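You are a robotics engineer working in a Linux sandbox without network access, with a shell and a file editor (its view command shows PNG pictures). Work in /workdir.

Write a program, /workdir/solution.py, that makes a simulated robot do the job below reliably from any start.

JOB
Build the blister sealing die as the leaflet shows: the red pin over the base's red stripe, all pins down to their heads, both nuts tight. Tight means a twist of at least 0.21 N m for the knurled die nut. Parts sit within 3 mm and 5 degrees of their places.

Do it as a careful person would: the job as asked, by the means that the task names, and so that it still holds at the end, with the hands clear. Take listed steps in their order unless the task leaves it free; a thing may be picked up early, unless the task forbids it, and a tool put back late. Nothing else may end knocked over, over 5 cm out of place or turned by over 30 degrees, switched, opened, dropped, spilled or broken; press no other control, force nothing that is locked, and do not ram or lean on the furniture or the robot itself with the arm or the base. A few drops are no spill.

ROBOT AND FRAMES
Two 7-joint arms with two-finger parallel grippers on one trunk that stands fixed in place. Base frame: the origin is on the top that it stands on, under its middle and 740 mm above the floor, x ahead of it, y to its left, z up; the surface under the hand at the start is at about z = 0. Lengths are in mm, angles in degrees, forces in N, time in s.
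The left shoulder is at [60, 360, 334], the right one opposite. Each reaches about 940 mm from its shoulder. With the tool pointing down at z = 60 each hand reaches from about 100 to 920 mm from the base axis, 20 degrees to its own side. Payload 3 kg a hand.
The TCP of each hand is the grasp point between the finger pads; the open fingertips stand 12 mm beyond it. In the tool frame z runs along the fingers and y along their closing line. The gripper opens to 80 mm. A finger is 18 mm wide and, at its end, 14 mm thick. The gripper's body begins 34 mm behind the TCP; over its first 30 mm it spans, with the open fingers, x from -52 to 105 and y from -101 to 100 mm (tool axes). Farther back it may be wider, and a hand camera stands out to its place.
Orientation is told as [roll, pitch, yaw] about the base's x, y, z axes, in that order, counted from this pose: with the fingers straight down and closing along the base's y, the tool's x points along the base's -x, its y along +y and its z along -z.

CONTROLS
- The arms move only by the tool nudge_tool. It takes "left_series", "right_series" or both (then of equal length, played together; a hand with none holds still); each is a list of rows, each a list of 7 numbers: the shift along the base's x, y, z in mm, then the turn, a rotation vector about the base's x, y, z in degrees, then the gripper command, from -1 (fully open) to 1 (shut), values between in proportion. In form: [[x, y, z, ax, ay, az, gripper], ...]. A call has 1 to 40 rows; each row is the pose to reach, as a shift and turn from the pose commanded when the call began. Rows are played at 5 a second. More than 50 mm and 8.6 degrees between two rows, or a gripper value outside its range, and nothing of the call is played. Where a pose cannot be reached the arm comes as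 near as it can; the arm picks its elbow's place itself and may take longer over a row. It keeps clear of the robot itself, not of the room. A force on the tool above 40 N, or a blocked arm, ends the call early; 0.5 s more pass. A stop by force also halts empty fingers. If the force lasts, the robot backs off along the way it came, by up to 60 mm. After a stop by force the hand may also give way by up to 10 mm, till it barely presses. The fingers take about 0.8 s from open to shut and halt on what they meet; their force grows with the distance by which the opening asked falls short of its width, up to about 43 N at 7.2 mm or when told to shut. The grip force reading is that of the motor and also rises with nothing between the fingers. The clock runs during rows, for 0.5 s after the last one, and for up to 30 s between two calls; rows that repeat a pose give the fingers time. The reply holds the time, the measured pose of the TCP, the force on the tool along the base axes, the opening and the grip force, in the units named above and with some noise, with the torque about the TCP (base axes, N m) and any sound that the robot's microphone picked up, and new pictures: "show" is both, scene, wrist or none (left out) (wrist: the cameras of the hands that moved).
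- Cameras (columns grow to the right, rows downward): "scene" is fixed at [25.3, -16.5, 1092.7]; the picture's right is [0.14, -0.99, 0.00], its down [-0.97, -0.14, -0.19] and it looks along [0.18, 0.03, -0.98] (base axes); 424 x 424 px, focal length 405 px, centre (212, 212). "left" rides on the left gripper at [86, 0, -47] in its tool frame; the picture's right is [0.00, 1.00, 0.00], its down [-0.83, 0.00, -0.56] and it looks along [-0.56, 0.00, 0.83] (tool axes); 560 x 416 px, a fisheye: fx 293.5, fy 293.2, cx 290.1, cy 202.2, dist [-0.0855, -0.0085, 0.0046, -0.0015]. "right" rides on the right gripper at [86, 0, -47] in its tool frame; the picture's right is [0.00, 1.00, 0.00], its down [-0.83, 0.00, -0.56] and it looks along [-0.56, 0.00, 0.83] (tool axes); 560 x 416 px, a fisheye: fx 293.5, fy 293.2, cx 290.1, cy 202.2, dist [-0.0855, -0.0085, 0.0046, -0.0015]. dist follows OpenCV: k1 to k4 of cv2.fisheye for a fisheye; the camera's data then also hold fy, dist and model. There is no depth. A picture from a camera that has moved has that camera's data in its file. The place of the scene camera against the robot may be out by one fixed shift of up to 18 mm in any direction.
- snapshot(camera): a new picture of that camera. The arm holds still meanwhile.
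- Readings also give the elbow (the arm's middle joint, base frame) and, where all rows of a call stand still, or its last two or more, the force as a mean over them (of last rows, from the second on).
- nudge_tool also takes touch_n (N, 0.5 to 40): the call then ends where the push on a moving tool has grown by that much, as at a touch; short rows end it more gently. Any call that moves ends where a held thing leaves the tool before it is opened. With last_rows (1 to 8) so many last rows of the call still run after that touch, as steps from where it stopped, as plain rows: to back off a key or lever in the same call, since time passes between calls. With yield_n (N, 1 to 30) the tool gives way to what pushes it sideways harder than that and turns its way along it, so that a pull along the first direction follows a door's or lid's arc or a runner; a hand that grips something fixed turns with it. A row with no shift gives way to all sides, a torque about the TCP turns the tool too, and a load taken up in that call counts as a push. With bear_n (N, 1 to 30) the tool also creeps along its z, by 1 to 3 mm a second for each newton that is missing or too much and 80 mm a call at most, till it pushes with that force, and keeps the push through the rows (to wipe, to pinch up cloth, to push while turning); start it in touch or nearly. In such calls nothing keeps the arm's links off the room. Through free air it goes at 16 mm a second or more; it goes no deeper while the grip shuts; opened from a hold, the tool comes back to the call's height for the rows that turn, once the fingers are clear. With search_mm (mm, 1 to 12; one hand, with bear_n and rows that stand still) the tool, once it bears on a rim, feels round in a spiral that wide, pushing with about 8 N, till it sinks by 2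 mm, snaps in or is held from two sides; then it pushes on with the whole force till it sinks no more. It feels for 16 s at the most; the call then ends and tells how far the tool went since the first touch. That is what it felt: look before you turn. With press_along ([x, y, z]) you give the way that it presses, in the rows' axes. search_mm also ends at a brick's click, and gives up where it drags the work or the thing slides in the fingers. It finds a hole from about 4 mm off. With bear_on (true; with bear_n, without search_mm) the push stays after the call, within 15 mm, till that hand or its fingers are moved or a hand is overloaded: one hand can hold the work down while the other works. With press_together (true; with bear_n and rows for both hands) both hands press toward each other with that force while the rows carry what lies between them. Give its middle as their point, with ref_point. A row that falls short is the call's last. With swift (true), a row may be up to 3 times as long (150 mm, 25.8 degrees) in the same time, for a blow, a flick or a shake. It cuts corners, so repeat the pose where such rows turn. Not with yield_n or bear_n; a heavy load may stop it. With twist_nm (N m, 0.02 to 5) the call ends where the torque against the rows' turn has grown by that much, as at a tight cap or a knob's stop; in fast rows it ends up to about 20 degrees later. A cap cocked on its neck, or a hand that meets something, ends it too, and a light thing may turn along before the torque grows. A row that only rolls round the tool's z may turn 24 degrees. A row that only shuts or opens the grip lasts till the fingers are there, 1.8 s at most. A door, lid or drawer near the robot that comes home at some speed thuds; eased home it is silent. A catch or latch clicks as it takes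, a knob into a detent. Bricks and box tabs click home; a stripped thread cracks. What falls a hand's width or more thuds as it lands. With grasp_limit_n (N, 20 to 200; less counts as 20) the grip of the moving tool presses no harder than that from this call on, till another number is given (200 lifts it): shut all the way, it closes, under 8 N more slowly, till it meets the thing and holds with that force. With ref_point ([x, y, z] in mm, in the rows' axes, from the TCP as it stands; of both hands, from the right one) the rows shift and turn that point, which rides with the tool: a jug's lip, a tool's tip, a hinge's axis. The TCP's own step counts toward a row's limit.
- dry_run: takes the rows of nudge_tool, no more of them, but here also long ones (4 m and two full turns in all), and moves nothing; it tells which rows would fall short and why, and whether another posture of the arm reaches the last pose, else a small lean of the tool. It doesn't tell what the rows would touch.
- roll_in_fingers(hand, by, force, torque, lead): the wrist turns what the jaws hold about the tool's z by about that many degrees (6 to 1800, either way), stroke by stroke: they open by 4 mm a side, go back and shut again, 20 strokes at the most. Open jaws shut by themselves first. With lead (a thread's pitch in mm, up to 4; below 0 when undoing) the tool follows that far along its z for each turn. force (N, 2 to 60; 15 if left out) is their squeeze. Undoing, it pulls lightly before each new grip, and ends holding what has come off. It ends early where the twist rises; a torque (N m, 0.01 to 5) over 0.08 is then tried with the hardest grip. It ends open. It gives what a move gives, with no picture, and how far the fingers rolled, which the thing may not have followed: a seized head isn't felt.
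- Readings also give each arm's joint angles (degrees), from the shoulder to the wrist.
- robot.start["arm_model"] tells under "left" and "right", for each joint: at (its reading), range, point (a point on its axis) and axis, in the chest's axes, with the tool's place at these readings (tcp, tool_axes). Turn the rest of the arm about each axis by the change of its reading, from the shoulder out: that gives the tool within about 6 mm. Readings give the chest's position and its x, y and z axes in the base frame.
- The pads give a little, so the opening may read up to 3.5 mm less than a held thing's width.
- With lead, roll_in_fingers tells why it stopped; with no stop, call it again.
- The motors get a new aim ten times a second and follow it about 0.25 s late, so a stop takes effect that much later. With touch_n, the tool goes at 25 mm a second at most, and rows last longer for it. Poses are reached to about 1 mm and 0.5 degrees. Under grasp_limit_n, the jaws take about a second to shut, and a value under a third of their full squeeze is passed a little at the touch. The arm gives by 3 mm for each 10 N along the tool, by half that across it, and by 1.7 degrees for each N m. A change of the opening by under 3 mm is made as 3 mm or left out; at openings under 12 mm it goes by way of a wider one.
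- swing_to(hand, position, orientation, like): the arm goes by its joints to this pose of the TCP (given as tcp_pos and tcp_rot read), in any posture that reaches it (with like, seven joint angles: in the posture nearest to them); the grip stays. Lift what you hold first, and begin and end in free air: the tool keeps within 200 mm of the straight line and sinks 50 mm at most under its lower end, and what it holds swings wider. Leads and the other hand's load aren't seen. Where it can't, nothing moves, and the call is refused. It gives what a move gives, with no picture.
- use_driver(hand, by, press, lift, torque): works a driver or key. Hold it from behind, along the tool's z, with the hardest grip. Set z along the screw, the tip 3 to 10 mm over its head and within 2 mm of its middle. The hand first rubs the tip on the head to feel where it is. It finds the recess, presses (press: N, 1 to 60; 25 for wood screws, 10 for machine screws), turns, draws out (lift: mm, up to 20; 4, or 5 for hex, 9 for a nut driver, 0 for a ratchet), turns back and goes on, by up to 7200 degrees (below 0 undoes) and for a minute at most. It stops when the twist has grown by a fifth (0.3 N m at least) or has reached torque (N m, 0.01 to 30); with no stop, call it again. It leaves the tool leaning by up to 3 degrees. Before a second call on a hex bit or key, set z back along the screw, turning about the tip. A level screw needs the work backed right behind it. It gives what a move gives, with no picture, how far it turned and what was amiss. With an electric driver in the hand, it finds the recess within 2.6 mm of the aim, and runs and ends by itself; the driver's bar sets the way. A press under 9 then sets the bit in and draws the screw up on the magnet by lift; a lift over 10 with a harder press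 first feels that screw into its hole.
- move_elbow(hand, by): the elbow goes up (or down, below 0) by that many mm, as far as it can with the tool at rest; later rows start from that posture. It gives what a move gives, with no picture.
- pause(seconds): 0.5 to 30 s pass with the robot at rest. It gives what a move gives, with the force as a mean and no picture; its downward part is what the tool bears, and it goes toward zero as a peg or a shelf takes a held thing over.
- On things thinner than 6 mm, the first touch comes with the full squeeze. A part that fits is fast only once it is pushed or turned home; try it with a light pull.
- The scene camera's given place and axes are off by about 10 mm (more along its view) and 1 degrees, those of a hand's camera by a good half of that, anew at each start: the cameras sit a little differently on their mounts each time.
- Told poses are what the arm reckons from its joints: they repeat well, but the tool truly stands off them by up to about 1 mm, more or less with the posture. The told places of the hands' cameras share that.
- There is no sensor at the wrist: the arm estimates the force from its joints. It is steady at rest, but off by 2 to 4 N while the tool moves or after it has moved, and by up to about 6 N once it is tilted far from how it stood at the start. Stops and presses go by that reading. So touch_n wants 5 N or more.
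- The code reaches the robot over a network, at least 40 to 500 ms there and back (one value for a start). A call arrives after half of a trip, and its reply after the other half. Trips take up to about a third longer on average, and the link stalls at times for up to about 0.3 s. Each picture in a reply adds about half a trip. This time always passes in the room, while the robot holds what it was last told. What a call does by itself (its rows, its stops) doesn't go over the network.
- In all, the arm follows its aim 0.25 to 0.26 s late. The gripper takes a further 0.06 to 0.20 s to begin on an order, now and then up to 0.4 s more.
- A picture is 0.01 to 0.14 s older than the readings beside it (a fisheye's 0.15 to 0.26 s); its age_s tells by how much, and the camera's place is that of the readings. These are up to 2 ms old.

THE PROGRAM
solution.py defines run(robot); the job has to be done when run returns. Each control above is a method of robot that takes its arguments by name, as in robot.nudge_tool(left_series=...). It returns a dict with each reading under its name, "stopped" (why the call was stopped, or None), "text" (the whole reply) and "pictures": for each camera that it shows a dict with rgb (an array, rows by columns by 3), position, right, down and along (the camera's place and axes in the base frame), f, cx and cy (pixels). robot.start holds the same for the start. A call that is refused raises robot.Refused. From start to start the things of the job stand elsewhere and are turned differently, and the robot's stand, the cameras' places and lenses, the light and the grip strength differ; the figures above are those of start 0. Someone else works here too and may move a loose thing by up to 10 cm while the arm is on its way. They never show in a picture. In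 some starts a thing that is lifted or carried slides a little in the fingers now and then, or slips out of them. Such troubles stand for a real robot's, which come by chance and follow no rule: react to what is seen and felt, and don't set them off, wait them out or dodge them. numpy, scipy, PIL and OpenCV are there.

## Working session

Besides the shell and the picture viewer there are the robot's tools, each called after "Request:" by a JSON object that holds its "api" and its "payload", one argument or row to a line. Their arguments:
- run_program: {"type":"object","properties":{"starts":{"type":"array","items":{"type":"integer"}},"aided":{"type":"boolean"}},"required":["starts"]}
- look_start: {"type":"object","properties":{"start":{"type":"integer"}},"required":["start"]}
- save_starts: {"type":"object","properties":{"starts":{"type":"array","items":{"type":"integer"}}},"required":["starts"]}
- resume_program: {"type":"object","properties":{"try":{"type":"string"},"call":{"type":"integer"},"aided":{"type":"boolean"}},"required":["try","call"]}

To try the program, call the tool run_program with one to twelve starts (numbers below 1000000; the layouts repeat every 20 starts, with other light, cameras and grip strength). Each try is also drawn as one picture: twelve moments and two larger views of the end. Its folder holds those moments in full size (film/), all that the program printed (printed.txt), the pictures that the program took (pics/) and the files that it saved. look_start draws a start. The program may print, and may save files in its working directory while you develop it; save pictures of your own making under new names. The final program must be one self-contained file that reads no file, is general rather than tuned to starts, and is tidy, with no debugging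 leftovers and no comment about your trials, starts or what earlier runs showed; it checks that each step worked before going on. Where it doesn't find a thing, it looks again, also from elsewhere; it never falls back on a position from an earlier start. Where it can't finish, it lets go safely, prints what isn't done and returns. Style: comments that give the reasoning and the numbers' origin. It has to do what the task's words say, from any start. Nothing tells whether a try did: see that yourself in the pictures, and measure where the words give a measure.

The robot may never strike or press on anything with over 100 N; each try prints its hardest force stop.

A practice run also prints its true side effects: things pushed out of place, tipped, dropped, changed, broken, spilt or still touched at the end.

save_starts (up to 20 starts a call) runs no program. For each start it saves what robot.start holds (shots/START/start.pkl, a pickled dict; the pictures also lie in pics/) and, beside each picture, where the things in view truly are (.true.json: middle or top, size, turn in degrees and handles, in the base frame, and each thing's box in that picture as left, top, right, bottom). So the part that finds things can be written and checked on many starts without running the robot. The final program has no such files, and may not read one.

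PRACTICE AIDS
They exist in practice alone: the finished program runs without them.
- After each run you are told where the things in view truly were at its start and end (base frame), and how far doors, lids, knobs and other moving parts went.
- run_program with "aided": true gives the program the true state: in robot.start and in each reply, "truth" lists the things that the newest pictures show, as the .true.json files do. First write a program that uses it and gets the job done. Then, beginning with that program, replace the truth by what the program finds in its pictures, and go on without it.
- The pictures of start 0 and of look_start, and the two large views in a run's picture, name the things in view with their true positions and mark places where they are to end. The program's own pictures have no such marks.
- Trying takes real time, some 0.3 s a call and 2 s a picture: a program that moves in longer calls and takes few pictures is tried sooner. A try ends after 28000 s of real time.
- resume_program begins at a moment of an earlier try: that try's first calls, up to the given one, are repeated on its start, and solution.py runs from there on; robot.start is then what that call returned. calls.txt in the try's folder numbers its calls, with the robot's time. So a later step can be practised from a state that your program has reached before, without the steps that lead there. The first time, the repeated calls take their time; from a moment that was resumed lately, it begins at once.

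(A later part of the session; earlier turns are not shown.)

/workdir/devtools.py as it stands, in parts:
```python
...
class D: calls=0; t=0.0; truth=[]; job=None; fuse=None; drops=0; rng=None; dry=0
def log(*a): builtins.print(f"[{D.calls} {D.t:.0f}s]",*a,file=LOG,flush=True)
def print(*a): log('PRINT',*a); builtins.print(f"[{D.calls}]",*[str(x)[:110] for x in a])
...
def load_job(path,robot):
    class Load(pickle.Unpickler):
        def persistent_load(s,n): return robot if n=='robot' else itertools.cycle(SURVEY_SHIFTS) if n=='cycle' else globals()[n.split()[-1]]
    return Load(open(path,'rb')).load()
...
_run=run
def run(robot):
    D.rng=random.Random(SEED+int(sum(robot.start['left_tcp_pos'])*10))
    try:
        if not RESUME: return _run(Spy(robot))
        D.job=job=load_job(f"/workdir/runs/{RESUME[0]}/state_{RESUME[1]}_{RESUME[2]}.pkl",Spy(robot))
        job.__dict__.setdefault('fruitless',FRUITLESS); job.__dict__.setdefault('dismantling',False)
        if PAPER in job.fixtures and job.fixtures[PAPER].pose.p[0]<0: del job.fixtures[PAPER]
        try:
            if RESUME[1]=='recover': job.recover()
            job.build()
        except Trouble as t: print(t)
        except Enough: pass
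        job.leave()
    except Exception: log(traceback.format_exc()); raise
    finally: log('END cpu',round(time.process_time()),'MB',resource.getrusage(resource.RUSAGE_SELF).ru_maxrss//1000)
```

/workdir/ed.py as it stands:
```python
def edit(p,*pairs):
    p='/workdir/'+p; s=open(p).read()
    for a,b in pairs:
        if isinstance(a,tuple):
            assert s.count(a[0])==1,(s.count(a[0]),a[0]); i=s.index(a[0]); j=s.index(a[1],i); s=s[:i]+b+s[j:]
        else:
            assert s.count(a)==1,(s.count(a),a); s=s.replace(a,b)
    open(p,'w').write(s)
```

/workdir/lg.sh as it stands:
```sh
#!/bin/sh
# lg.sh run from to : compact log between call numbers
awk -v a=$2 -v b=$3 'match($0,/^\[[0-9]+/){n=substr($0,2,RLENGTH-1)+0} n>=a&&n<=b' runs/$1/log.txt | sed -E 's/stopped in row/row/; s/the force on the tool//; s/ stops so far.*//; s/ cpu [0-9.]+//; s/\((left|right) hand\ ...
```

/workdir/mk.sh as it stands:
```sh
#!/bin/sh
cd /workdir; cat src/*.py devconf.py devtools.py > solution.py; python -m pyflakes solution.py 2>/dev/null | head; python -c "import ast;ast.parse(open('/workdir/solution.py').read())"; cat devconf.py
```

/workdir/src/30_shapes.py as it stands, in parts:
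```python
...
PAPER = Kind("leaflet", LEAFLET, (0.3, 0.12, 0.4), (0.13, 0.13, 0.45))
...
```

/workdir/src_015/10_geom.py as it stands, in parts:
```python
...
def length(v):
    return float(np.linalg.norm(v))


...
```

```bash
cd /workdir; ./lg.sh 022_start4 0 200 210 | grep -v "^\[[0-9]*\] [lr] \|swing" | grep -v "^ " | head -60
```

```text
[0] STATE next_action
[1] within_reach PLAN gasket at [299.1 20.8 55.4] tilt 0.0 yaw -90.1 -> left cost 1.1+0.1 grasp [336.6 20.7 64.2] rpy [0. 0. -90.1] place [317.8 -314.5 30.1] rpy [0.4 -0. -89.7] short 0.0 REST
[7] fit_plate gasket 0.94 [299.5 21.1 55.7] tilt 0.1 yaw -89.9 truth [300. 21. 55.5] tilt 0 yaw -90.0 ERR [-0.5 0.1 0.2]
[8] within_reach PLAN gasket at [299.5 21.1 55.7] tilt 0.1 yaw -89.9 -> left cost 0.2+0.1 grasp [337. 21.1 64.2] rpy [0. 0. -89.9] place [317.8 -314.5 29.7] rpy [0.4 0.1 -89.7] short 0.0 REST
[19] fit_held gasket change [0.2 -0. 0.1] 0.1deg; world [280.1 -314.5 41.1] tilt 0.2 yaw -89.9 truth [280. -315. 40.5] tilt 0 yaw -90.0 ERR [0.1 0.5 0.6]
[22] lower gasket ok=True over seat [0.2 -0.5 0.7]
[25] STATE next_action
[31] within_reach PLAN cavity plate at [299.6 21.2 50.7] tilt 0.0 yaw -89.9 -> right cost 0.3+0.2 grasp [337.1 21.2 51.2] rpy [0. -5. 90.1] place [316.8 355.2 26.8] rpy [-0.5 -4.7 90. ] short 0.0 REST
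[38] fit_plate cavity plate 0.68 [299.7 20.6 50.8] tilt 0.4 yaw -89.8 truth [300. 21. 50.] tilt 0 yaw -90.0 ERR [-0.3 -0.4 0.8]
[39] within_reach PLAN cavity plate at [299.7 20.6 50.8] tilt 0.4 yaw -89.8 -> right cost -0.6+0.2 grasp [337.2 20.7 51.3] rpy [-0.1 -5. 90.2] place [316.8 355.3 26.8] rpy [-0.5 -4.3 90. ] short 0.0 REST
[50] fit_held cavity plate change [0.4 0.5 -0.1] 0.1deg; world [279. 354.9 45.5] tilt 0.5 yaw -89.9 truth [279. 355. 44.] tilt 1 yaw -90.0 ERR [-0. -0.1 1.5]
[53] lower cavity plate ok=True over seat [0.1 0.9 1.3]
[56] STATE next_action
[56] PRINT the die is taken apart as far as it can be
[56] STATE recover
[90] fit_seated cavity plate n=5 0.11 off [-0.7 -2.3 -3.9] tilt 1.5 truth [280. 356. 26.] tilt 0 yaw -90.0 ERR [18.8 -337.1 20.8]
[118] find_plate cavity plate [279.7 356.8 26.7] tilt 0.5 yaw -89.8 truth [280. 356. 26.] tilt 0 yaw -90.0 ERR [-0.3 0.8 0.7]
[118] find_plate gasket [281. -315.2 22.2] tilt 0.2 yaw -89.4 truth [281. -316. 21.5] tilt 0 yaw -90.0 ERR [-0. 0.8 0.7]
[118] find_turned brass pin 0.84@[428 -18 18]/0 0.81@[434 -94 18]/0 0.58@[291 23 18]/90 0.24@[280 412 24]/95 0.23@[279 -269 9]/90 0.22@[281 -370 16]/94
[118] find_turned red pin 0.82@[161 233 19]/0 0.33@[255 -47 18]/0
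[118] find_turned nut 0.84@[408 -366 13]/0 0.82@[407 -311 13]/0
[118] take_stock 
[118] STATE next_action
[119] within_reach PLAN brass pin at [368. 80.8 -6.8] tilt 22.8 az -127 yaw 0.2 -> left cost 1.8+0.0 grasp [361.8 72.7 30.1] rpy [0. 20. -127.5] place [423.2 53.8 38. ] rpy [0. -2.8 -130. ] short 0.0 REST
[127] PRINT the brass pin is not where it was seen
[127] STATE recover
[160] fit_seated cavity plate n=5 0.10 off [-0.7 -1.1 -4.7] tilt 2.9 truth [280. 356. 26.] tilt 0 yaw -90.0 ERR [18.4 -336.3 19.7]
[187] find_plate cavity plate [279.5 356.8 26.7] tilt 0.9 yaw -89.8 truth [280. 356. 26.] tilt 0 yaw -90.0 ERR [-0.5 0.8 0.7]
[187] find_plate gasket [280.2 -315.4 21.6] tilt 0.6 yaw -89.4 truth [281. -316. 21.5] tilt 0 yaw -90.0 ERR [-0.8 0.6 0.1]
[187] find_turned brass pin 0.84@[427 -19 18]/0 0.78@[433 -95 18]/0 0.52@[290 23 18]/90 0.26@[279 -371 11]/90 0.25@[278 -268 10]/90 0.23@[276 399 8]/90
[187] find_turned red pin 0.81@[161 233 18]/0
[187] find_turned nut 0.85@[407 -311 13]/0 0.84@[409 -366 12]/0
[187] take_stock 
[187] STATE next_action
[188] within_reach PLAN brass pin at [307.8 24.3 18.4] tilt 90.0 az -175 yaw 33.9 -> right cost 4.0+1.6 grasp [281.7 22. 29.9] rpy [0. -40. 5.] place [408.6 48. 26.3] rpy [0. 50. 180.] short 0.0 REST
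[196] dry right hand would fall short: row 6, 7 (row 6: the arm would meet the robot's body; short by 29.0 mm and 0.0 degrees; another posture of the arm reaches the last pose)
```

```bash
cd /workdir && ./lg.sh 022_start4 400 731 170 | grep -v "^ \|swing" | head -260
```

```text
[402] within_reach PLAN red pin at [161.5 232.2 0.3] tilt 0.0 yaw 0.0 -> right cost 0.3+0.1 grasp [161.5 232.2 33.8] rpy [0. -10. 135.] place [299.7 -50.8 71.2] rpy [0. -
[403] r 1 [161.9 232.1 78.7] [0. -10. 134.7] F [-1.1 1.8 0. ] w 24.2 
[404] r 1 {'grasp_limit_n': 200} [161.9 232.1 78.7] [0. -10. 134.7] F [-1.1 1.7 0.1] w 24.2 
[405] r 1 [161.8 232.2 65.5] [0.1 -10. 134.7] F [-1.2 1.3 1.3] w 24.2 
[406] r 8 {'touch_n': 7} [162. 232.2 33.9] [0. -10. 134.7] F [0.1 0.4 2. ] w 24.2 
[407] r 1 {'grasp_limit_n': 200} [162.1 232.2 33.9] [0. -10. 134.7] F [0.2 0.5 2. ] w 11.4 
[408] r 3 [161.2 231.9 53.1] [0. -10. 134.7] F [-0.4 1.4 -2.3] w 11.3 
[409] r 2 [161.9 232.1 98.1] [0.1 -10. 134.7] F [-0.3 -0.2 -1.8] w 11.3 
[410] r 13 [300.3 -51.7 113.5] [0.1 -9.9 134.7] F [0. 2.3 0. ] w 11.3 
[411] r 1 [300.3 -51. 109.4] [0. -9.9 134.7] F [-0.3 1.6 0. ] w 11.3 
[413] fit_held red pin change [0. 0.3 -0.4] 0.1deg; world [299.9 -51.2 76.1] tilt 0.2 yaw 0.0 truth [300. -51. 94.] tilt 0 yaw 32.0 ERR [-0.1 -0.2 0.1]
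[414] r 1 [300.1 -51. 100.8] [0. -9.9 134.7] F [-0.8 1.2 0.3] w 11.3 
[415] r 2 [300.2 -51.4 93.5] [0. -9.9 134.7] F [0.1 1.3 0.6] w 11.3 
[416] r 7 {'touch_n': 6} [300. -50.7 80.9] [0. -9.9 134.7] F [-0.5 -0.6 -0.2] w 11.3 
[417] r 3 {'touch_n': 8} [300.4 -51.2 74.1] [0. -9.9 134.7] F [1.3 1.4 0.4] w 11.3 
[417] lower red pin ok=True over seat [0.3 -0.4 3.1]
[418] r 1 {'grasp_limit_n': 200} [300.4 -51.2 74.1] [0. -9.9 134.7] F [1.2 1.7 0.7] w 24.3 
[419] r 3 [299.9 -50.9 94.5] [0. -9.9 134.7] F [0.2 0.4 -1.7] w 24.3 
[420] r 1 [300.2 -51.2 119. ] [0. -10. 134.6] F [-1.2 0.3 -1.8] w 24.3 
[422] fit_seated red pin n=1 0.48 off [1. -1.4 0.4] tilt 0.0 truth [300. -51. 55.] tilt 0 yaw 32.0 ERR [0.7 -1.2 1.1]
[422] STATE next_action
[423] r 20 [445. -369.4 307.2] [0.1 -3.8 50.4] F [-0.8 1.5 -1.8] w 24.3 
[424] r 12 [369.9 -560. 419.8] [0.1 0.1 -0.4] F [0. 0.8 -0.5] w 24.3 
[426] within_reach PLAN nut at [407.1 -311.1 4.6] tilt 0.0 yaw 0.0 -> right cost 0.6+0.1 grasp [407.1 -311.1 20.6] rpy [0. 0. -30.] place [299.4 139.2 79.7] rpy [0. 0. -1
[427] r 17 [407.3 -310.7 135.9] [-0.2 0.1 -30. ] F [0.5 -0.2 0.7] w 79.8 
[430] r 2 [407.2 -311. 77.7] [-0.2 0.1 -29.9] F [-0.6 0.9 0.1] w 79.8 
[431] r 1 [407.4 -310.6 65.6] [-0.2 0.1 -29.9] F [1.4 1.3 0.9] w 79.8 
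[434] within_reach PLAN nut at [407. -310.8 4.3] tilt 0.0 yaw 0.0 -> right cost -0.3+0.1 grasp [407. -310.8 20.3] rpy [0. 0. -30.] place [299.4 139.2 79.7] rpy [0. 0. -17
[435] r 1 [407.4 -310.7 65.6] [-0.2 0.1 -29.9] F [1.3 1.2 0.9] w 41.9 
[436] r 1 {'grasp_limit_n': 200} [407.4 -310.7 65.7] [-0.2 0.1 -29.9] F [1.4 1.3 0.8] w 41.9 
[437] r 1 [407.8 -310.6 52.2] [-0.2 0.1 -29.9] F [-0.9 1.2 0.9] w 41.9 
[438] r 8 {'touch_n': 7} [407.6 -310.6 20.2] [-0.2 0.1 -29.9] F [-0.1 0.6 0. ] w 41.9 
[439] r 1 {'grasp_limit_n': 20} [407.5 -310.7 20.2] [-0.1 0.1 -29.9] F [-0.1 0.6 0.1] w 28.9 
[440] r 3 [406.8 -311. 40. ] [-0.2 0.1 -29.9] F [-0.6 1.6 -2. ] w 28.9 
[441] r 2 [406.6 -310.3 80.5] [-0.2 0.1 -29.9] F [-0.4 1.5 -1.5] w 28.9 
[442] r 20 [416.4 -58.1 92.7] [-0.1 -0.1 90.1] F [0.6 -0.3 -1.8] w 28.9 
[443] r 15 [385.5 18.4 110.8] [-0.1 0.1 124.3] F [-0.2 -1.2 -0.7] w 12.1 STOP row 6 the held thing left the tool
[443] PRINT the nut slipped out of the fingers
[443] STATE recover
[445] r 12 [385.1 18.5 189.7] [-0.1 10.2 179.2] F [-1.1 -1. -0.8] w 80.0 
[449] r 19 [385.6 18.8 190.1] [-0.1 10.1 94.4] F [0. 0.7 -0.5] w 80.0 
[453] r 18 [386.4 18.1 189.8] [-0.3 10.1 9.1] F [-1.9 -0.2 -1.4] w 80.0 
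[457] r 4 [349.7 21.1 170.8] [-0.2 25. 0. ] F [1. -0.6 -1.4] w 80.0 
[461] r 14 [302.3 17.1 190.4] [0.2 10. -55. ] F [-0.1 1.8 -0.7] w 80.0 
[465] r 12 [302.3 21.5 130.6] [-0.1 -0.2 -0.1] F [-0.3 0.4 0.2] w 80.0 
[469] r 13 [302.1 24.7 190.1] [0.1 9.9 55.2] F [-0.9 -0.2 -1.2] w 80.0 
[473] r 8 [297.7 52.4 219.8] [0.1 20.2 95.1] F [-1. 0.5 0.8] w 80.0 
[475] fit_seated nut n=5 0.08 off [-0.1 -1.6 -2.2] tilt 0.2 truth [398. -5. 8.] tilt 0 yaw 52.0 ERR [-98.7 142.6 53.5]
[475] fit_seated nut n=5 0.06 off [-1.6 1. -2. ] tilt 0.5 truth [398. -5. 8.] tilt 0 yaw 52.0 ERR [-99.9 -90.8 53.7]
[475] fit_seated brass pin n=5 0.52 off [0.4 0.1 -0.5] tilt 0.4 truth [344. -19. 55.] tilt 0 yaw -162.0 ERR [0.1 0.2 0.2]
[475] fit_seated brass pin n=5 0.49 off [0.3 0.7 -0.7] tilt 1.6 truth [343. 61. 55.] tilt 0 yaw -44.0 ERR [0.4 0.6 -0. ]
[475] fit_seated brass pin n=5 0.62 off [-0.8 -0. -1.3] tilt 0.1 truth [255. 21. 55.] tilt 0 yaw 179.0 ERR [-0.2 0.1 -0.6]
[475] fit_seated red pin n=5 0.75 off [0.1 -0.1 -0.6] tilt 0.3 truth [300. -51. 55.] tilt 0 yaw 32.0 ERR [-0.2 0.1 0.1]
[477] r 17 [379.6 -220.2 380.4] [0. 5.1 -0.2] F [0.1 2.5 -1.7] w 80.0 
[481] r 6 [319.6 -310.2 320.3] [0.2 28. 0. ] F [1.1 1.9 -0.9] w 80.0 
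[485] r 18 [299.5 80.8 320.2] [-0.1 27.9 -0.1] F [-1.5 0. -1.3] w 80.0 
[488] r 20 [464.2 -330.9 377.4] [0. 11.9 -0.3] F [0.8 0.7 -0.4] w 80.0 
[489] r 15 [369.3 -560.1 420.4] [0.2 0.1 -0.1] F [-0.9 1.1 -1.2] w 80.0 
[492] l 20 [420.4 246.1 389. ] [-0.1 3.9 0.1] F [2.1 0. 0.5] w 79.8 
[493] l 6 [379.6 149.6 380. ] [0.2 5. 0.3] F [1.2 0.3 -0.9] w 79.8 
[497] l 5 [320.3 229.9 319.8] [-0.3 27.7 0. ] F [0.8 0. 0.9] w 79.8 
[501] l 15 [300.5 -140.3 320.2] [0. 27.7 0.1] F [0.9 0.3 0.2] w 79.8 
[503] find_turned nut 0.86@[408 -365 13]/0 0.82@[397 -5 8]/0
[503] take_stock 
[503] STATE next_action
[504] within_reach PLAN nut at [397.5 -4.9 0.2] tilt 0.0 yaw 0.0 -> left cost 0.3+0.1 grasp [397.5 -4.9 16.2] rpy [0. 0. 0.] place [298.9 -97.2 79.4] rpy [0. 0. -30.1] sh
[505] l 6 [397.4 -4.7 131.6] [0. 0.3 0.1] F [1.4 0.7 0.1] w 79.8 
[508] l 2 [396.8 -5.6 77.7] [0.1 0. 0. ] F [1.5 -0.2 0.6] w 79.8 
[509] l 1 [397.6 -5.4 61.6] [0.1 -0.1 0.1] F [0. 0.3 -0.4] w 79.8 
[512] within_reach PLAN nut at [397.1 -4.6 0.6] tilt 0.0 yaw 0.0 -> left cost -0.3+0.1 grasp [397.1 -4.6 16.6] rpy [0. 0. 0.] place [298.9 -97.2 79.4] rpy [0. 0. -30.1] s
[513] l 1 [397.3 -5.2 61.6] [0.1 -0.1 0.1] F [0. 0.6 -0.9] w 41.9 
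[514] l 1 {'grasp_limit_n': 200} [397.3 -5.2 61.6] [0.1 -0.1 0.1] F [0.1 0.5 -0.7] w 41.9 
[515] l 1 [396.8 -5. 48.3] [0.1 0. 0.1] F [2. 1. -0.7] w 41.9 
[516] l 8 {'touch_n': 7} [397.2 -4.5 16.4] [0.1 0. 0.1] F [-0.7 1.1 -0.3] w 41.9 
[517] l 1 {'grasp_limit_n': 20} [397. -4.6 16.5] [0.1 0. 0.1] F [-0.6 1.1 -0.3] w 29.2 
[518] l 3 [396.9 -4.3 36.9] [0.1 -0.1 0.1] F [0.8 1.3 -2.4] w 29.2 
[519] l 2 [396.9 -4.4 80.9] [0.1 0. 0.1] F [1.9 0.6 -1.1] w 29.2 
[520] l 7 [298.9 -97.5 110.5] [0.1 -0.1 -29.9] F [2.3 1. 0. ] w 29.2 
[521] l 1 [299. -97.4 102. ] [0.1 -0.1 -29.8] F [1.5 0.9 0.3] w 29.2 
[523] fit_held nut change [0.7 0.3 -0.5] 0.2deg; world [298.8 -96.8 86.8] tilt 0.1 yaw -29.9 truth [300. -97. 94.] tilt 0 yaw 23.0 ERR [-1.2 0.2 0.8]
[524] l 1 [299.3 -97.5 94.2] [0.1 -0.1 -29.8] F [1.7 0. -0.2] w 29.2 
[525] l 2 [298.9 -97.5 86.8] [0.1 -0.1 -29.9] F [1. 0.2 -0.2] w 29.2 
[526] l 8 {'touch_n': 6} [299.6 -98. 79.2] [0. -0.1 -29.8] F [0.6 1.2 1. ] w 29.2 STOP row 7 touch
[527] l 20 {'bear_n': 3} [300.5 -98.2 78.6] [-0.1 -0.1 179.9] F [6. -0.2 4.1] w 29.2 
[528] l 6 {'touch_n': 7} [300.5 -98.2 78.6] [-0.1 -0.1 179.8] F [4.3 -1.1 -1.3] w 29.2 STOP row 4 touch
[528] lower nut ok=True over seat [2.1 -1.2 -0.2]
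[529] l 1 {'grasp_limit_n': 200} [298.6 -97.5 78.6] [-0.1 -0.1 -179.9] F [2.3 0.3 -0.7] w 42.2 
[530] l 3 [299.3 -97.2 98.7] [-0.1 -0.1 -179.9] F [1.4 2.1 -0.3] w 42.2 
[531] l 1 [299. -97. 123.9] [-0.1 -0.1 -179.9] F [1.7 0.3 -0.7] w 42.2 
[533] fit_seated nut n=1 0.88 off [0. -1.1 6.7] tilt 0.5 truth [300. -98. 70.] tilt 0 yaw -127.0 ERR [-1. -0.4 0.1]
[533] STATE next_action
[534] l 20 [487.9 257.1 275.9] [0. 0. -87.7] F [1.8 0.9 -0.7] w 42.2 
[535] l 19 [368.4 561.3 419.8] [0.1 -0.3 0.3] F [0.6 0. -1.7] w 42.2 
[537] within_reach PLAN nut at [407.8 -365.4 4.7] tilt 0.0 yaw 0.0 -> right cost 0.5+0.1 grasp [407.8 -365.4 20.7] rpy [0. 0. -30.] place [299.4 139.2 79.7] rpy [0. 0. -1
[538] r 14 [406.9 -363.7 135.6] [-0.1 0.1 -30. ] F [-1.4 1.1 1.2] w 80.0 
[541] r 2 [407.6 -364.1 77.5] [-0.1 0.1 -29.8] F [-0.9 1.5 0.7] w 80.0 
[542] r 1 [407.4 -364.9 65.8] [-0.1 0.1 -29.8] F [-2.7 1.2 -0.9] w 80.0 
[545] within_reach PLAN nut at [408.2 -365.8 4.4] tilt 0.0 yaw 0.0 -> right cost -0.4+0.1 grasp [408.2 -365.8 20.4] rpy [0. 0. -30.] place [299.4 139.2 79.7] rpy [0. 0. -
[546] r 1 [407.2 -365.2 65.5] [0. 0.1 -29.9] F [-2.2 1.3 -0.6] w 41.0 
[547] r 1 {'grasp_limit_n': 200} [407.2 -365.2 65.5] [0. 0.1 -29.9] F [-2.2 1.2 -0.6] w 41.0 
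[548] r 1 [407.4 -365. 52.2] [-0.1 0.1 -29.8] F [-0.6 0.1 0.5] w 41.0 
[549] r 8 {'touch_n': 7} [407.9 -365.2 20.2] [0. 0.1 -29.9] F [-1.4 0.1 -0.8] w 41.0 
[550] r 1 {'grasp_limit_n': 20} [407.9 -365.2 20.2] [0. 0.1 -29.9] F [-1.3 0. -0.9] w 28.9 
[551] r 3 [407.3 -364.7 40.2] [0. 0.2 -29.9] F [-1.6 0.5 -3.2] w 28.7 
[552] r 2 [407.3 -364.9 80.1] [-0.1 0.1 -29.8] F [-0.9 1.4 -1.3] w 28.7 
[553] r 20 [428.1 -64.5 92.7] [0.2 0. 97.2] F [-0.4 0.4 -2.6] w 28.7 
[554] r 13 [299.6 139.6 107. ] [0. 0.4 -179.6] F [-0.3 -0.6 -2.1] w 28.7 
[555] r 1 [299.3 139.5 102.7] [0. 0.3 -179.7] F [-0.4 0.8 0.8] w 28.7 
[557] fit_held nut change [0.6 0.1 0.8] 0.0deg; world [299.4 139.5 85.9] tilt 0.2 yaw -149.9 truth [298. 140. 92.] tilt 0 yaw 120.0 ERR [1.4 -0.5 1.9]
[558] r 1 [299. 139.6 95.4] [0. 0.3 -179.8] F [-1.1 -0.5 0.8] w 28.7 
[559] r 2 [298.7 140.1 88.4] [0. 0.3 -179.7] F [-1.2 0.7 -0.2] w 28.7 
[560] r 8 {'touch_n': 6} [298.3 140.2 84.1] [0. 0.3 -179.7] F [-2.2 1.4 0.6] w 28.7 STOP row 5 touch
[561] r 3 {'bear_n': 5, 'search_mm': 4} [299.7 138. 82. ] [0.4 0. -179.9] F [-2. 1.9 0.6] w 28.7 STOP row 3 it sank and bears again, or is held from two sides; the comman
[562] r 20 {'bear_n': 3} [300.5 138.1 81.9] [0.3 -0.2 29.9] F [-0.1 2.5 4.6] w 28.7 
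[563] r 6 {'touch_n': 7} [300.5 138.1 81.9] [0.3 -0.2 30. ] F [-1. 1.2 0.1] w 28.7 STOP row 4 touch
[563] lower nut ok=True over seat [1. -0.9 1.6]
[564] r 1 {'grasp_limit_n': 200} [300.1 137.2 81.9] [0.3 -0.2 30.1] F [-0.3 1.2 -0.5] w 41.7 
[565] r 3 [299.8 137.2 101.9] [0.3 -0.2 30.1] F [-1.5 1.6 -2. ] w 41.7 
[566] r 1 [299.8 137.8 127. ] [0.3 -0.2 30.1] F [-0.2 1.7 -2. ] w 41.7 
[568] fit_seated nut n=1 0.91 off [0.4 -0.5 6.9] tilt 0.4 truth [300. 138. 70.] tilt 0 yaw -29.0 ERR [-0.3 0.6 0.6]
[568] STATE next_action
[569] r 18 [299.1 -96.9 125.8] [0.1 0. 92.9] F [-0.9 1.7 -1. ] w 41.7 
[571] fit_seated nut n=1 0.58 off [0.2 -0.7 6.6] tilt 1.1 truth [300. -98. 70.] tilt 0 yaw -127.0 ERR [-0. 0.3 0.3]
[572] r 1 [299.4 -96.9 115.9] [0.2 0.1 92.8] F [1. 0.3 1.1] w 41.7 
[573] r 1 [299.1 -97.1 101.3] [0.2 0.2 92.8] F [-0.7 0.7 0.6] w 41.7 
[574] r 6 {'touch_n': 7} [298.7 -97.3 78.8] [0.2 0.1 92.9] F [-0.2 0.6 0.6] w 41.7 
[575] roll_ r 0 {'by': 576.0, 'force': 15, 'torque': 0.3, 'lead': 1.25} [300.4 -98. 77.5] [0.6 0.1 56.6] F [-0.7 0.5 -0.4] w 45.2 fingers rolled: 576.0 | strokes: 5
[576] r 1 {'grasp_limit_n': 200} [300.4 -98. 77.5] [0.6 0.1 56.6] F [-0.6 0.5 -0.5] w 42.2 
[577] r 3 [299.5 -98.2 97.6] [0.6 0. 56.6] F [-1.1 1.7 -1. ] w 42.2 
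[578] r 1 [299.5 -98.3 122.3] [0.6 0. 56.6] F [-1.1 1.2 -1.1] w 42.2 
[579] r 8 [299.5 -97.2 124.1] [-0.2 -0.1 92.7] F [-0.2 0.6 -1.7] w 42.2 
[581] fit_seated nut n=1 0.54 off [0. 0.5 3.4] tilt 1.8 truth [300. -98. 68.] tilt 0 yaw 20.0 ERR [-0.2 1.4 -0.9]
[582] r 1 [299.4 -97. 113.5] [-0.2 -0.1 92.7] F [-0.8 0.9 -0.9] w 42.2 
[583] r 1 [299.3 -97.1 98.8] [-0.2 -0.1 92.6] F [-0.9 -0.2 0.2] w 42.2 
[584] r 6 {'touch_n': 7} [299.1 -97.1 76.3] [-0.2 -0.1 92.6] F [-1.5 1.6 0.1] w 42.2 
[585] roll_ r 0 {'by': 576.0, 'force': 15, 'torque': 0.3, 'lead': 1.25} [300.2 -98.1 74.7] [-0.6 0. 56.4] F [-0.8 0.3 1.2] w 45.5 fingers rolled: 576.0 | strokes: 5
[586] r 1 {'grasp_limit_n': 200} [300.2 -98.1 74.7] [-0.6 0. 56.4] F [-0.7 0.3 1.3] w 41.5 
[587] r 3 [300. -98. 94.1] [-0.6 0. 56.4] F [-2.3 0.9 -1.8] w 41.5 
[588] r 1 [299.7 -98.2 119.5] [-0.5 0. 56.5] F [-1.1 0.1 -1.3] w 41.5 
[589] r 9 [299.5 -96.7 120.7] [-0.1 0. 92.7] F [-0.6 1.7 -1.8] w 41.5 
[591] fit_seated nut n=1 0.54 off [0.1 -0.5 2.3] tilt 1.2 truth [300. -98. 66.] tilt 0 yaw 164.0 ERR [-0.2 0.4 0. ]
[592] r 1 [299.9 -96.4 111.2] [-0.1 0. 92.8] F [-1. -0.3 -0.3] w 41.5 
[593] r 1 [299.6 -96.7 96.7] [-0.1 0. 92.7] F [-1. 0.3 -0.5] w 41.5 
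[594] r 6 {'touch_n': 7} [299.5 -96.7 74.4] [-0.1 0. 92.8] F [-0.7 0.4 1.3] w 41.5 
[595] roll_ r 0 {'by': 576.0, 'force': 15, 'torque': 0.3, 'lead': 1.25} [300.1 -98.3 71.9] [0.5 -0.3 56.5] F [-1.5 0. -0.7] w 45.6 fingers rolled: 576.0 | strokes: 5
[596] r 1 {'grasp_limit_n': 200} [300.1 -98.3 71.9] [0.5 -0.3 56.5] F [-1.4 -0.1 -0.6] w 41.6 
[597] r 3 [299.1 -98. 92.1] [0.5 -0.3 56.5] F [0.2 -0.1 -2.4] w 41.6 
[598] r 1 [299.1 -98.4 117.5] [0.6 -0.4 56.5] F [-1.8 1.7 -2.4] w 41.6 
[599] r 8 [299.4 -96.9 120.4] [0.1 -0.1 92.5] F [0.9 0.7 -0.4] w 41.6 
[601] fit_seated nut n=1 0.57 off [0.1 -1.2 1.2] tilt 0.8 truth [300. -98. 64.] tilt 0 yaw -52.0 ERR [-0.2 -0.2 0.9]
[602] r 1 [299.4 -96.8 111.1] [0.1 -0.1 92.4] F [-1.3 -0.1 0.4] w 41.6 
[603] r 1 [299.7 -96.6 96.3] [0. -0.1 92.3] F [-0.8 -0.6 -0.1] w 41.6 
[604] r 6 {'touch_n': 7} [298.9 -97.2 74. ] [0.1 0. 92.3] F [-1. 1.1 -0.4] w 41.6 
[605] r 1 {'grasp_limit_n': 30} [300.3 -97.3 74.3] [0. -0.1 92.3] F [1.6 -1.4 0.4] w 29.0 
[606] r 1 [300.4 -97.3 74.3] [0. -0.1 88.6] F [2.2 -0.8 -1.4] w 28.9 
[607] r 1 [300.4 -97.3 74.2] [0. -0.1 84.5] F [1. -1.5 -0.6] w 28.9 
[608] r 1 [300.5 -97.2 74.2] [0. 0.2 80.3] F [2. -0.1 0. ] w 28.9 
[609] r 1 [300.6 -97.2 74.2] [0.1 0.1 76.8] F [1.8 -1.6 -0.7] w 28.9 
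[610] r 1 [300.6 -97.3 74.2] [0.1 0.1 72.6] F [1.7 -2.1 0. ] w 28.9 
[611] r 1 [300.7 -97.3 74.2] [0.1 0.1 68.5] F [1.7 -2.4 -0.2] w 28.9 
[612] r 1 [300.8 -97.3 74.2] [0.1 0.1 64.5] F [2. -1.4 -1. ] w 28.9 
[613] r 1 [300.8 -97.3 74.2] [0.1 0.1 60.6] F [1. -0.8 -0.3] w 28.9 
[614] r 1 [300.7 -97.2 74.2] [0.1 0.1 56.6] F [1. -0.4 -1.3] w 28.9 
[615] r 1 [300.7 -97.2 74.1] [0.1 0.1 52.5] F [2.3 -0.7 -0.1] w 28.9 
[616] r 1 [300.8 -97.2 74.1] [0.2 0.1 48.3] F [5.9 -3. 0. ] w 28.9 
[617] r 1 [300.8 -97.3 74.1] [0.2 0. 44.4] F [6.3 -2.7 0.2] w 28.9 
[618] r 1 [300.8 -97.4 74. ] [-0.1 0. 40.4] F [5.9 -3. 0.1] w 28.9 
[619] r 1 [300.8 -97.4 74. ] [-0.1 0. 36.7] F [2.9 -2.8 0.8] w 28.9 
[619] takes_twist False
[620] roll_ r 0 {'by': 576.0, 'force': 15, 'torque': 0.3, 'lead': 1.25} [300.3 -97.2 72.8] [0.2 -0.1 86.1] F [0.1 -0.4 -0.3] w 44.6 STOP the twist at the wrist rose to th
[621] r 1 {'grasp_limit_n': 200} [300.3 -97.3 72.7] [0.2 -0.1 86.1] F [0.1 -0.3 -0.2] w 41.6 
[622] r 3 [300.7 -97.2 92.6] [0.1 -0.1 86.1] F [-1.4 1.2 -1.6] w 41.6 
[623] r 1 [300.1 -96.8 117.9] [0.2 -0.1 86.2] F [-0.7 1.1 -2.1] w 41.6 
[624] r 2 [300.2 -96.7 118.7] [0.1 -0.1 92.5] F [-0.9 0.3 -0.1] w 41.6 
[626] fit_seated nut n=1 0.57 off [-0. -1.1 0.2] tilt 0.7 truth [300. -98. 63.] tilt 0 yaw 25.0 ERR [-0.3 -0. 0.9]
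[627] r 1 [299.4 -96.2 109.7] [0.2 -0.1 92.4] F [0.4 1. -0.5] w 41.6 
[628] r 1 [299.1 -96.6 94.7] [0.1 -0.1 92.4] F [-1.2 1.2 0.9] w 41.6 
[629] r 6 {'touch_n': 7} [299.9 -96.7 72.5] [0.1 -0.1 92.4] F [-0.4 0.8 1.8] w 41.6 
[630] r 1 {'grasp_limit_n': 30} [300.2 -96.7 72.5] [0.1 -0.1 92.4] F [-0.3 1.4 1.1] w 29.1 
[631] r 1 [300.3 -96.8 72.5] [0.1 -0.1 88.5] F [-0.9 0. 0.5] w 28.9 
[632] r 1 [300.4 -96.4 72.5] [0. -0.1 85.3] F [-0.2 0.8 -0.4] w 28.7 
[633] r 1 [300.5 -96.6 72.7] [0. -0.1 81.3] F [0.8 0.2 0.6] w 28.9 
[634] r 1 [300.7 -96.4 72.7] [-0.1 -0.3 77.3] F [0.5 2.6 0.5] w 29.2 
[634] takes_twist True
[635] r 1 {'grasp_limit_n': 200} [299.3 -96.8 72.6] [-0.1 0. 76.6] F [-0.9 1.1 0.6] w 42.1 
[636] r 3 [299.6 -96.2 92.9] [-0.1 0. 76.7] F [-0.9 -0.8 -2.6] w 42.1 
[637] r 1 [299.5 -96.7 118.3] [0. -0.1 76.7] F [0.4 1.4 -2.6] w 42.1 
[637] STATE next_action
[638] r 7 [298.7 139.8 125.3] [0.2 0.4 109.5] F [-1. 1.2 -0.3] w 42.1 
[640] fit_seated nut n=1 0.38 off [-0. 0.1 6. ] tilt 1.8 truth [300. 138. 70.] tilt 0 yaw -29.0 ERR [-0.6 1. -0.3]
[641] r 1 [298.9 139.2 115.1] [0. 0. 109.3] F [-1.1 0.4 0.2] w 42.1 
[642] r 1 [299.7 139.3 100.7] [0. 0. 109.3] F [-1.7 -0.3 0.7] w 42.1 
[643] r 6 {'touch_n': 7} [299.5 139.5 79.2] [-0.1 -0.1 109.3] F [-0.3 0.6 0.5] w 42.1 
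[644] roll_ r 0 {'by': 576.0, 'force': 15, 'torque': 0.3, 'lead': 1.25} [300.3 137.9 77.2] [0.1 0.3 72.9] F [-1.3 0.2 0.1] w 45.5 fingers rolled: 576.0 | strokes: 5
[645] r 1 {'grasp_limit_n': 200} [300.3 137.9 77.2] [0.1 0.3 72.9] F [-1.3 0.2 0.1] w 42.5 
[646] r 3 [300.2 137.7 97.4] [0.1 0.3 72.9] F [0. 0.3 -2.1] w 42.5 
[647] r 1 [300. 137.9 122.4] [0.2 0.3 72.9] F [0.2 0.9 -2.2] w 42.5 
[648] r 9 [299.2 139.6 123.6] [0.3 0.1 109.4] F [0.3 -0.1 -0.9] w 42.5 
[650] fit_seated nut n=1 0.37 off [-0.3 0.7 3.5] tilt 2.0 truth [300. 138. 68.] tilt 0 yaw 113.0 ERR [-0.8 1.6 -0.9]
[651] r 1 [299.2 139.9 113.4] [0.3 0.1 109.4] F [-0.8 0.6 0.5] w 42.5 
[652] r 1 [298.6 139.3 98.1] [0.3 0.1 109.3] F [0.9 -0.3 0.1] w 42.5 
[653] r 6 {'touch_n': 7} [298.8 139.4 76.2] [0.4 0.1 109.3] F [-1.1 1.6 0.6] w 42.5 
[654] roll_ r 0 {'by': 576.0, 'force': 15, 'torque': 0.3, 'lead': 1.25} [300. 137.6 75.2] [-0.1 0.5 73.3] F [-0.6 0.2 -1. ] w 44.7 fingers rolled: 576.0 | strokes: 5
[655] r 1 {'grasp_limit_n': 200} [300. 137.7 75.2] [-0.1 0.5 73.3] F [-0.6 0.1 -0.9] w 41.7 
[656] r 3 [300.1 137.7 94.9] [-0.1 0.5 73.2] F [-1.7 1.7 -1.9] w 41.7 
[657] r 1 [299.7 137. 119.9] [-0.1 0.5 73.3] F [-1.8 -0.2 -0.8] w 41.7 
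[658] r 9 [299.5 139.5 121.2] [-0.1 -0.1 109.2] F [-0.2 0.7 -0.4] w 41.7 
[660] fit_seated nut n=1 0.39 off [0.2 -0.3 2.5] tilt 1.5 truth [300. 138. 66.] tilt 0 yaw -105.0 ERR [-0.3 0.7 0.2]
[661] r 1 [299.1 138.8 111.7] [-0.1 -0.1 109.3] F [-0.9 2.3 0.8] w 41.7 
[662] r 1 [299.3 139.6 97.4] [-0.1 -0.1 109.3] F [0.1 0.7 -0.6] w 41.7 
[663] r 6 {'touch_n': 7} [299.5 139.4 74.7] [-0.1 -0.1 109.3] F [-0.7 1.6 0.8] w 41.7 
[664] roll_ r 0 {'by': 576.0, 'force': 15, 'torque': 0.3, 'lead': 1.25} [300.1 138.4 72.8] [-0.6 -0.1 72.8] F [-1.5 -0.5 0. ] w 44.9 fingers rolled: 576.0 | strokes: 5
[665] r 1 {'grasp_limit_n': 200} [300.1 138.4 72.8] [-0.6 -0.1 72.8] F [-1.5 -0.4 -0.1] w 41.9 
[666] r 3 [300.1 138.4 92.8] [-0.6 -0.1 72.7] F [-0.5 0.8 -1. ] w 41.9 
[667] r 1 [300. 137.8 118.2] [-0.6 -0.1 72.8] F [-0.4 2. -2.1] w 41.9 
[668] r 9 [299.8 139.2 120.5] [-0.1 0.1 109.3] F [-0.2 1.9 -0.8] w 41.9 
[670] fit_seated nut n=1 0.41 off [0.4 -0.7 1. ] tilt 1.1 truth [300. 138. 64.] tilt 0 yaw 43.0 ERR [-0.2 0.3 0.7]
[671] r 1 [299.3 138.2 110.6] [-0.1 0.2 109.2] F [-0.8 0.9 0.6] w 41.9 
[672] r 1 [299.7 138.9 96.4] [-0.2 0.1 109.2] F [-0.8 1.3 0.2] w 41.9 
[673] r 6 {'touch_n': 7} [299.6 138.8 73.4] [-0.1 0.1 109.2] F [-0.8 0.4 0.9] w 41.9 
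[674] r 1 {'grasp_limit_n': 30} [300. 139. 73.6] [-0.2 0.1 109.2] F [0.5 0.5 -0.6] w 29.0 
[675] r 1 [300.1 139. 73.6] [-0.2 0.1 105.1] F [0.7 -0.3 1.1] w 29.0 
[676] r 1 [300.1 139. 73.6] [-0.2 0.1 101.4] F [-1.7 1.9 0.2] w 29.0 
[677] r 1 [300.1 139.1 73.5] [-0.2 0.1 97.5] F [-1. -0.1 0.5] w 29.0 
[678] r 1 [300.1 139.1 73.5] [-0.2 0.1 93.3] F [1.4 0.2 -0.2] w 29.0 
[679] r 1 [300.2 139.1 73.5] [-0.2 0.1 89.3] F [4. 3.7 -1. ] w 29.0 
[680] r 1 [300.3 139.1 73.5] [-0.1 0.1 85.4] F [3.6 2. 0.3] w 29.0 
[681] r 1 [300.3 139.1 73.5] [-0.1 0.1 81.2] F [2.1 2.7 -0.7] w 29.0 
[682] r 1 [300.4 139.1 73.4] [0. 0.1 77.6] F [4.9 2.3 0. ] w 29.0 
[683] r 1 [300.4 139.1 73.4] [0. 0.1 73.3] F [1.4 2.1 -0.6] w 29.0 
[684] r 1 [300.5 139.1 73.4] [0.1 0. 69.4] F [3.1 3.1 -0.2] w 29.0 
[685] r 1 [300.6 139. 73.4] [0.1 0. 65.3] F [3.5 2.5 0.4] w 29.0 
[686] r 1 [300.6 139. 73.4] [0.1 0. 61.5] F [2.7 3.1 -1.1] w 29.0 
[687] r 1 [300.8 139. 73.3] [0.1 0. 57.5] F [2.2 2. -0.1] w 29.0 
[688] r 1 [300.8 138.9 73.3] [0.1 -0.1 53.3] F [3. 2.6 -0.5] w 29.0 
[688] takes_twist False
[689] roll_ r 0 {'by': 576.0, 'force': 15, 'torque': 0.3, 'lead': 1.25} [300.4 138.1 72.1] [0.1 -0.2 65.2] F [-1.4 -0.1 -0.8] w 44.9 STOP the twist at the wrist rose to t
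[690] r 1 {'grasp_limit_n': 200} [300.4 138.1 72. ] [0.1 -0.2 65.2] F [-1.3 0. -0.7] w 41.9 
[691] r 3 [299.9 137.9 92.2] [0.1 -0.3 65.2] F [-1. 0.9 -1.8] w 41.9 
[692] r 1 [300. 137.9 118. ] [0.1 -0.3 65.2] F [-0.7 0.2 -3.4] w 41.9 
[693] r 10 [299.2 139.2 119.1] [-0.2 -0.1 109.6] F [0.2 1.3 -1.5] w 41.9 
[695] fit_seated nut n=1 0.40 off [0.4 -0.7 0.2] tilt 1.3 truth [300. 138. 63.] tilt 0 yaw 128.0 ERR [-0.2 0.2 0.8]
[696] r 1 [299.4 139.1 110.3] [-0.2 -0.1 109.4] F [-0.6 1.3 0.2] w 41.9 
[697] r 1 [299.1 138.4 95.3] [-0.1 -0.1 109.4] F [0.2 1.5 -1. ] w 41.9 
[698] r 6 {'touch_n': 7} [298.8 139.2 73.1] [-0.2 -0.1 109.4] F [-0.3 1. 0.2] w 41.9 
[699] r 1 {'grasp_limit_n': 30} [299.8 139.4 73.2] [-0.1 0. 109.3] F [0.1 4. -1.4] w 29.2 
[700] r 1 [300.1 138.8 73.3] [-0.1 0.1 105.6] F [0.7 -0.2 0.8] w 29.2 
[701] r 1 [299.7 139.9 73.4] [-0.2 0.1 101.6] F [2.8 1.6 0.6] w 28.9 
[702] r 1 [299.9 139.5 73.4] [-0.2 -0.1 98.1] F [0.8 2.7 0.4] w 28.7 
[703] r 1 [299.9 139.9 73.4] [-0.3 -0.2 94.4] F [4. 2.5 -2.4] w 28.7 
[704] r 1 [300.1 140.2 73.5] [0. -0.3 90.2] F [4.5 2.8 0.3] w 29.0 
[705] r 1 [300.2 140.1 73.5] [0. -0.1 86.2] F [3.7 2.8 -0.2] w 29.2 
[705] takes_twist True
[706] r 1 {'grasp_limit_n': 200} [300.2 140. 73.4] [-0.1 -0.2 86. ] F [-1.3 0.7 -0.8] w 42.2 
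[707] r 3 [298.9 138.9 92.7] [-0.1 -0.2 85.5] F [-0.6 0.1 -2.1] w 42.2 
[708] r 1 [299.1 139.3 117.5] [-0.1 -0.2 85.5] F [0.3 2.3 -2. ] w 42.2 
[708] STATE next_action
[710] r 15 [350.4 21.3 170.1] [0.3 25.1 0.1] F [-0.1 0.6 -1.5] w 80.0 
[714] r 14 [301.6 17.4 190.1] [0.1 9.8 -54.9] F [0.2 2.5 -1.1] w 80.0 
[718] r 12 [301.9 20.9 129.6] [0.2 0. 0.2] F [-0.5 1.4 -0.1] w 80.0 
```

```bash
cd /workdir && python - <<'E'
from ed import edit
edit('devtools.py',
("""def run(robot):
    D.rng=""","""def run(robot):
    global RESUME
    if isinstance(RESUME,list):
        def off(r):
            j=load_job(f"/workdir/runs/{r[0]}/state_{r[1]}_{r[2]}.pkl",None)
            return sum(length(h.pose.p-robot.start[h.side+'_tcp_pos']) for h in j.hands)
        RESUME=min(RESUME,key=off); log('RESUME',RESUME,off(RESUME))
    D.rng="""))
E
cat > devconf.py <<'E'

DROP_P={}; MAX_DROPS=6; TIGHTEN=False; SEED=1; FRUITLESS=1; RESUME=[('019_start15','recover',350,4),('019_start12','recover',789,7),('019_start14','recover',243,7),('019_start1','recover',258,4)]
E
./mk.sh; python - <<'E'
import sys; sys.path.insert(0,'/workdir')
from tstock import *
for r in [('019_start15','recover',350,4),('019_start12','recover',789,7),('019_start14','recover',243,7),('019_start1','recover',258,4)]:
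    j=load_job(f"/workdir/runs/{r[0]}/state_{r[1]}_{r[2]}.pkl"); print(r,len(j.built),[s.kind.name for s in j.built],j.fixtures[PAPER].pose.p)
E
```

```text
DROP_P={}; MAX_DROPS=6; TIGHTEN=False; SEED=1; FRUITLESS=1; RESUME=[('019_start15','recover',350,4),('019_start12','recover',789,7),('019_start14','recover',243,7),('019_start1','recover',258,4)]
('019_start15', 'recover', 350, 4) 3 ['spacer', 'spacer', 'cavity plate'] [472.6  -93.97   0.  ]
('019_start12', 'recover', 789, 7) 6 ['spacer', 'spacer', 'cavity plate', 'gasket', 'brass pin', 'brass pin'] [ 470.53 -181.64    0.  ]
('019_start14', 'recover', 243, 7) 5 ['spacer', 'spacer', 'cavity plate', 'gasket', 'brass pin'] [ 509.02 -170.84    0.  ]
('019_start1', 'recover', 258, 4) 3 ['spacer', 'spacer', 'cavity plate'] [455.95 -52.25   0.  ]
```

Request:
{"api": "resume_program", "payload": {
  "try": "019_start15",
  "call": 350,
  "aided": true
}}

```text
start 15: the program ran to its end; ended at 802 s after 103 calls; force stops 0; side effects: none; picture: runs/023_start15/film.png
truly, at the start (base frame, mm): brown cavity plate middle [230.0, 205.0, 21.0], turned -90.0 degrees; orange sealing gasket middle [230.0, -465.0, 19.0], turned -90.0 degrees; brass guide pin middle [453.0, 145.0, 18.0], turned -132.0 degrees; brass guide pin middle [298.0, 26.0, 18.0], turned -134.0 degrees; red stop pin middle [420.0, 51.0, 18.0], turned -11.0 degrees; die spacer middle [386.0, -346.0, 18.0], turned -90.0 degrees; die spacer middle [386.0, -396.0, 18.0], turned -90.0 degrees; knurled die nut middle [386.0, -446.0, 12.0], turned -90.0 degrees; knurled die nut middle [386.0, -501.0, 12.0], turned -90.0 degrees; leaflet middle [566.0, -93.0, 133.0], turned -90.0 degrees; die parts tray middle [386.0, -426.0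, 6.0], turned -90.0 degrees
truly, at the end (base frame, mm): brown cavity plate middle [250.0, -129.0, 45.0], turned -90.0 degrees; orange sealing gasket middle [250.0, -129.0, 53.0], turned -90.0 degrees; brass guide pin middle [453.0, 145.0, 18.0], turned -132.0 degrees; red stop pin middle [420.0, 51.0, 18.0], turned -11.0 degrees; die spacer middle [250.0, -248.0, 26.0], turned 168.0 degrees; knurled die nut middle [386.0, -446.0, 12.0], turned -90.0 degrees; knurled die nut middle [386.0, -501.0, 12.0], turned -90.0 degrees; die parts tray middle [386.0, -426.0, 6.0], turned -90.0 degrees
[103] Not done: a brass pin is not fitted; a brass pin is not fitted; a brass pin is not fitted; a red pin is not fi
```

Request:
{"api": "resume_program", "payload": {
  "try": "019_start14",
  "call": 243,
  "aided": true
}}

```text
start 14: the program ran to its end; ended at 694 s after 159 calls; force stops 0; side effects: none; picture: runs/024_start14/film.png
truly, at the start (base frame, mm): brown cavity plate middle [280.0, 205.0, 21.0], turned -90.0 degrees; orange sealing gasket middle [280.0, -465.0, 19.0], turned -90.0 degrees; brass guide pin middle [478.0, -96.0, 18.0], turned 8.0 degrees; brass guide pin middle [492.0, 200.0, 18.0], turned 136.0 degrees; red stop pin middle [425.0, -67.0, 18.0], turned 72.0 degrees; die spacer middle [422.0, -334.0, 18.0], turned -87.0 degrees; die spacer middle [425.0, -384.0, 18.0], turned -87.0 degrees; knurled die nut middle [428.0, -434.0, 12.0], turned -87.0 degrees; knurled die nut middle [431.0, -489.0, 12.0], turned -87.0 degrees; leaflet middle [604.0, -173.0, 133.0], turned -91.0 degrees; die parts tray middle [427.0, -414.0, 6.0], turned -87.0 degrees
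truly, at the end (base frame, mm): brown cavity plate middle [300.0, -130.0, 45.0], turned -90.0 degrees; orange sealing gasket middle [300.0, -130.0, 53.0], turned -90.0 degrees; brass guide pin middle [343.0, -90.0, 55.0], turned -28.0 degrees; brass guide pin middle [344.0, -170.0, 55.0], turned -154.0 degrees; brass guide pin middle [255.0, -130.0, 55.0], turned 76.0 degrees; red stop pin middle [425.0, -67.0, 18.0], turned 72.0 degrees; die spacer middle [300.0, -248.0, 26.0], turned -117.0 degrees; knurled die nut middle [428.0, -434.0, 12.0], turned -87.0 degrees; knurled die nut middle [431.0, -489.0, 12.0], turned -87.0 degrees; die parts tray middle [427.0, -414.0, 6.0], turned -87.0 degrees
[159] Not done: a red pin is not fitted; a nut is not fitted; a nut is not fitted
```

Request:
{"api": "resume_program", "payload": {
  "try": "019_start1",
  "call": 258,
  "aided": true
}}

```text
start 1: the program ran to its end; ended at 584 s after 98 calls; force stops 0; side effects: none; picture: runs/025_start1/film.png
truly, at the start (base frame, mm): brown cavity plate middle [230.0, 255.0, 21.0], turned -90.0 degrees; orange sealing gasket middle [230.0, -415.0, 19.0], turned -90.0 degrees; brass guide pin middle [312.0, 81.0, 18.0], turned 118.0 degrees; brass guide pin middle [202.0, 96.0, 18.0], turned -62.0 degrees; brass guide pin middle [419.0, 45.0, 18.0], turned -99.0 degrees; red stop pin middle [424.0, 233.0, 18.0], turned 54.0 degrees; die spacer middle [371.0, -213.0, 18.0], turned -91.0 degrees; die spacer middle [370.0, -263.0, 18.0], turned -91.0 degrees; knurled die nut middle [370.0, -313.0, 12.0], turned -91.0 degrees; knurled die nut middle [369.0, -368.0, 12.0], turned -91.0 degrees; die parts tray middle [370.0, -293.0, 6.0], turned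 -91.0 degrees; leaflet middle [550.0, -53.0, 133.0], turned -90.0 degrees
truly, at the end (base frame, mm): brown cavity plate middle [250.0, -79.0, 45.0], turned -90.0 degrees; orange sealing gasket middle [249.0, -80.0, 53.0], turned -90.0 degrees; brass guide pin middle [312.0, 81.0, 18.0], turned 118.0 degrees; brass guide pin middle [202.0, 96.0, 18.0], turned -62.0 degrees; brass guide pin middle [419.0, 45.0, 18.0], turned -99.0 degrees; red stop pin middle [424.0, 233.0, 18.0], turned 54.0 degrees; die spacer middle [250.0, -197.0, 26.0], turned -91.0 degrees; knurled die nut middle [370.0, -313.0, 12.0], turned -91.0 degrees; knurled die nut middle [369.0, -368.0, 12.0], turned -91.0 degrees
[98] Not done: a brass pin is not fitted; a brass pin is not fitted; a brass pin is not fitted; a red pin is not fi
```

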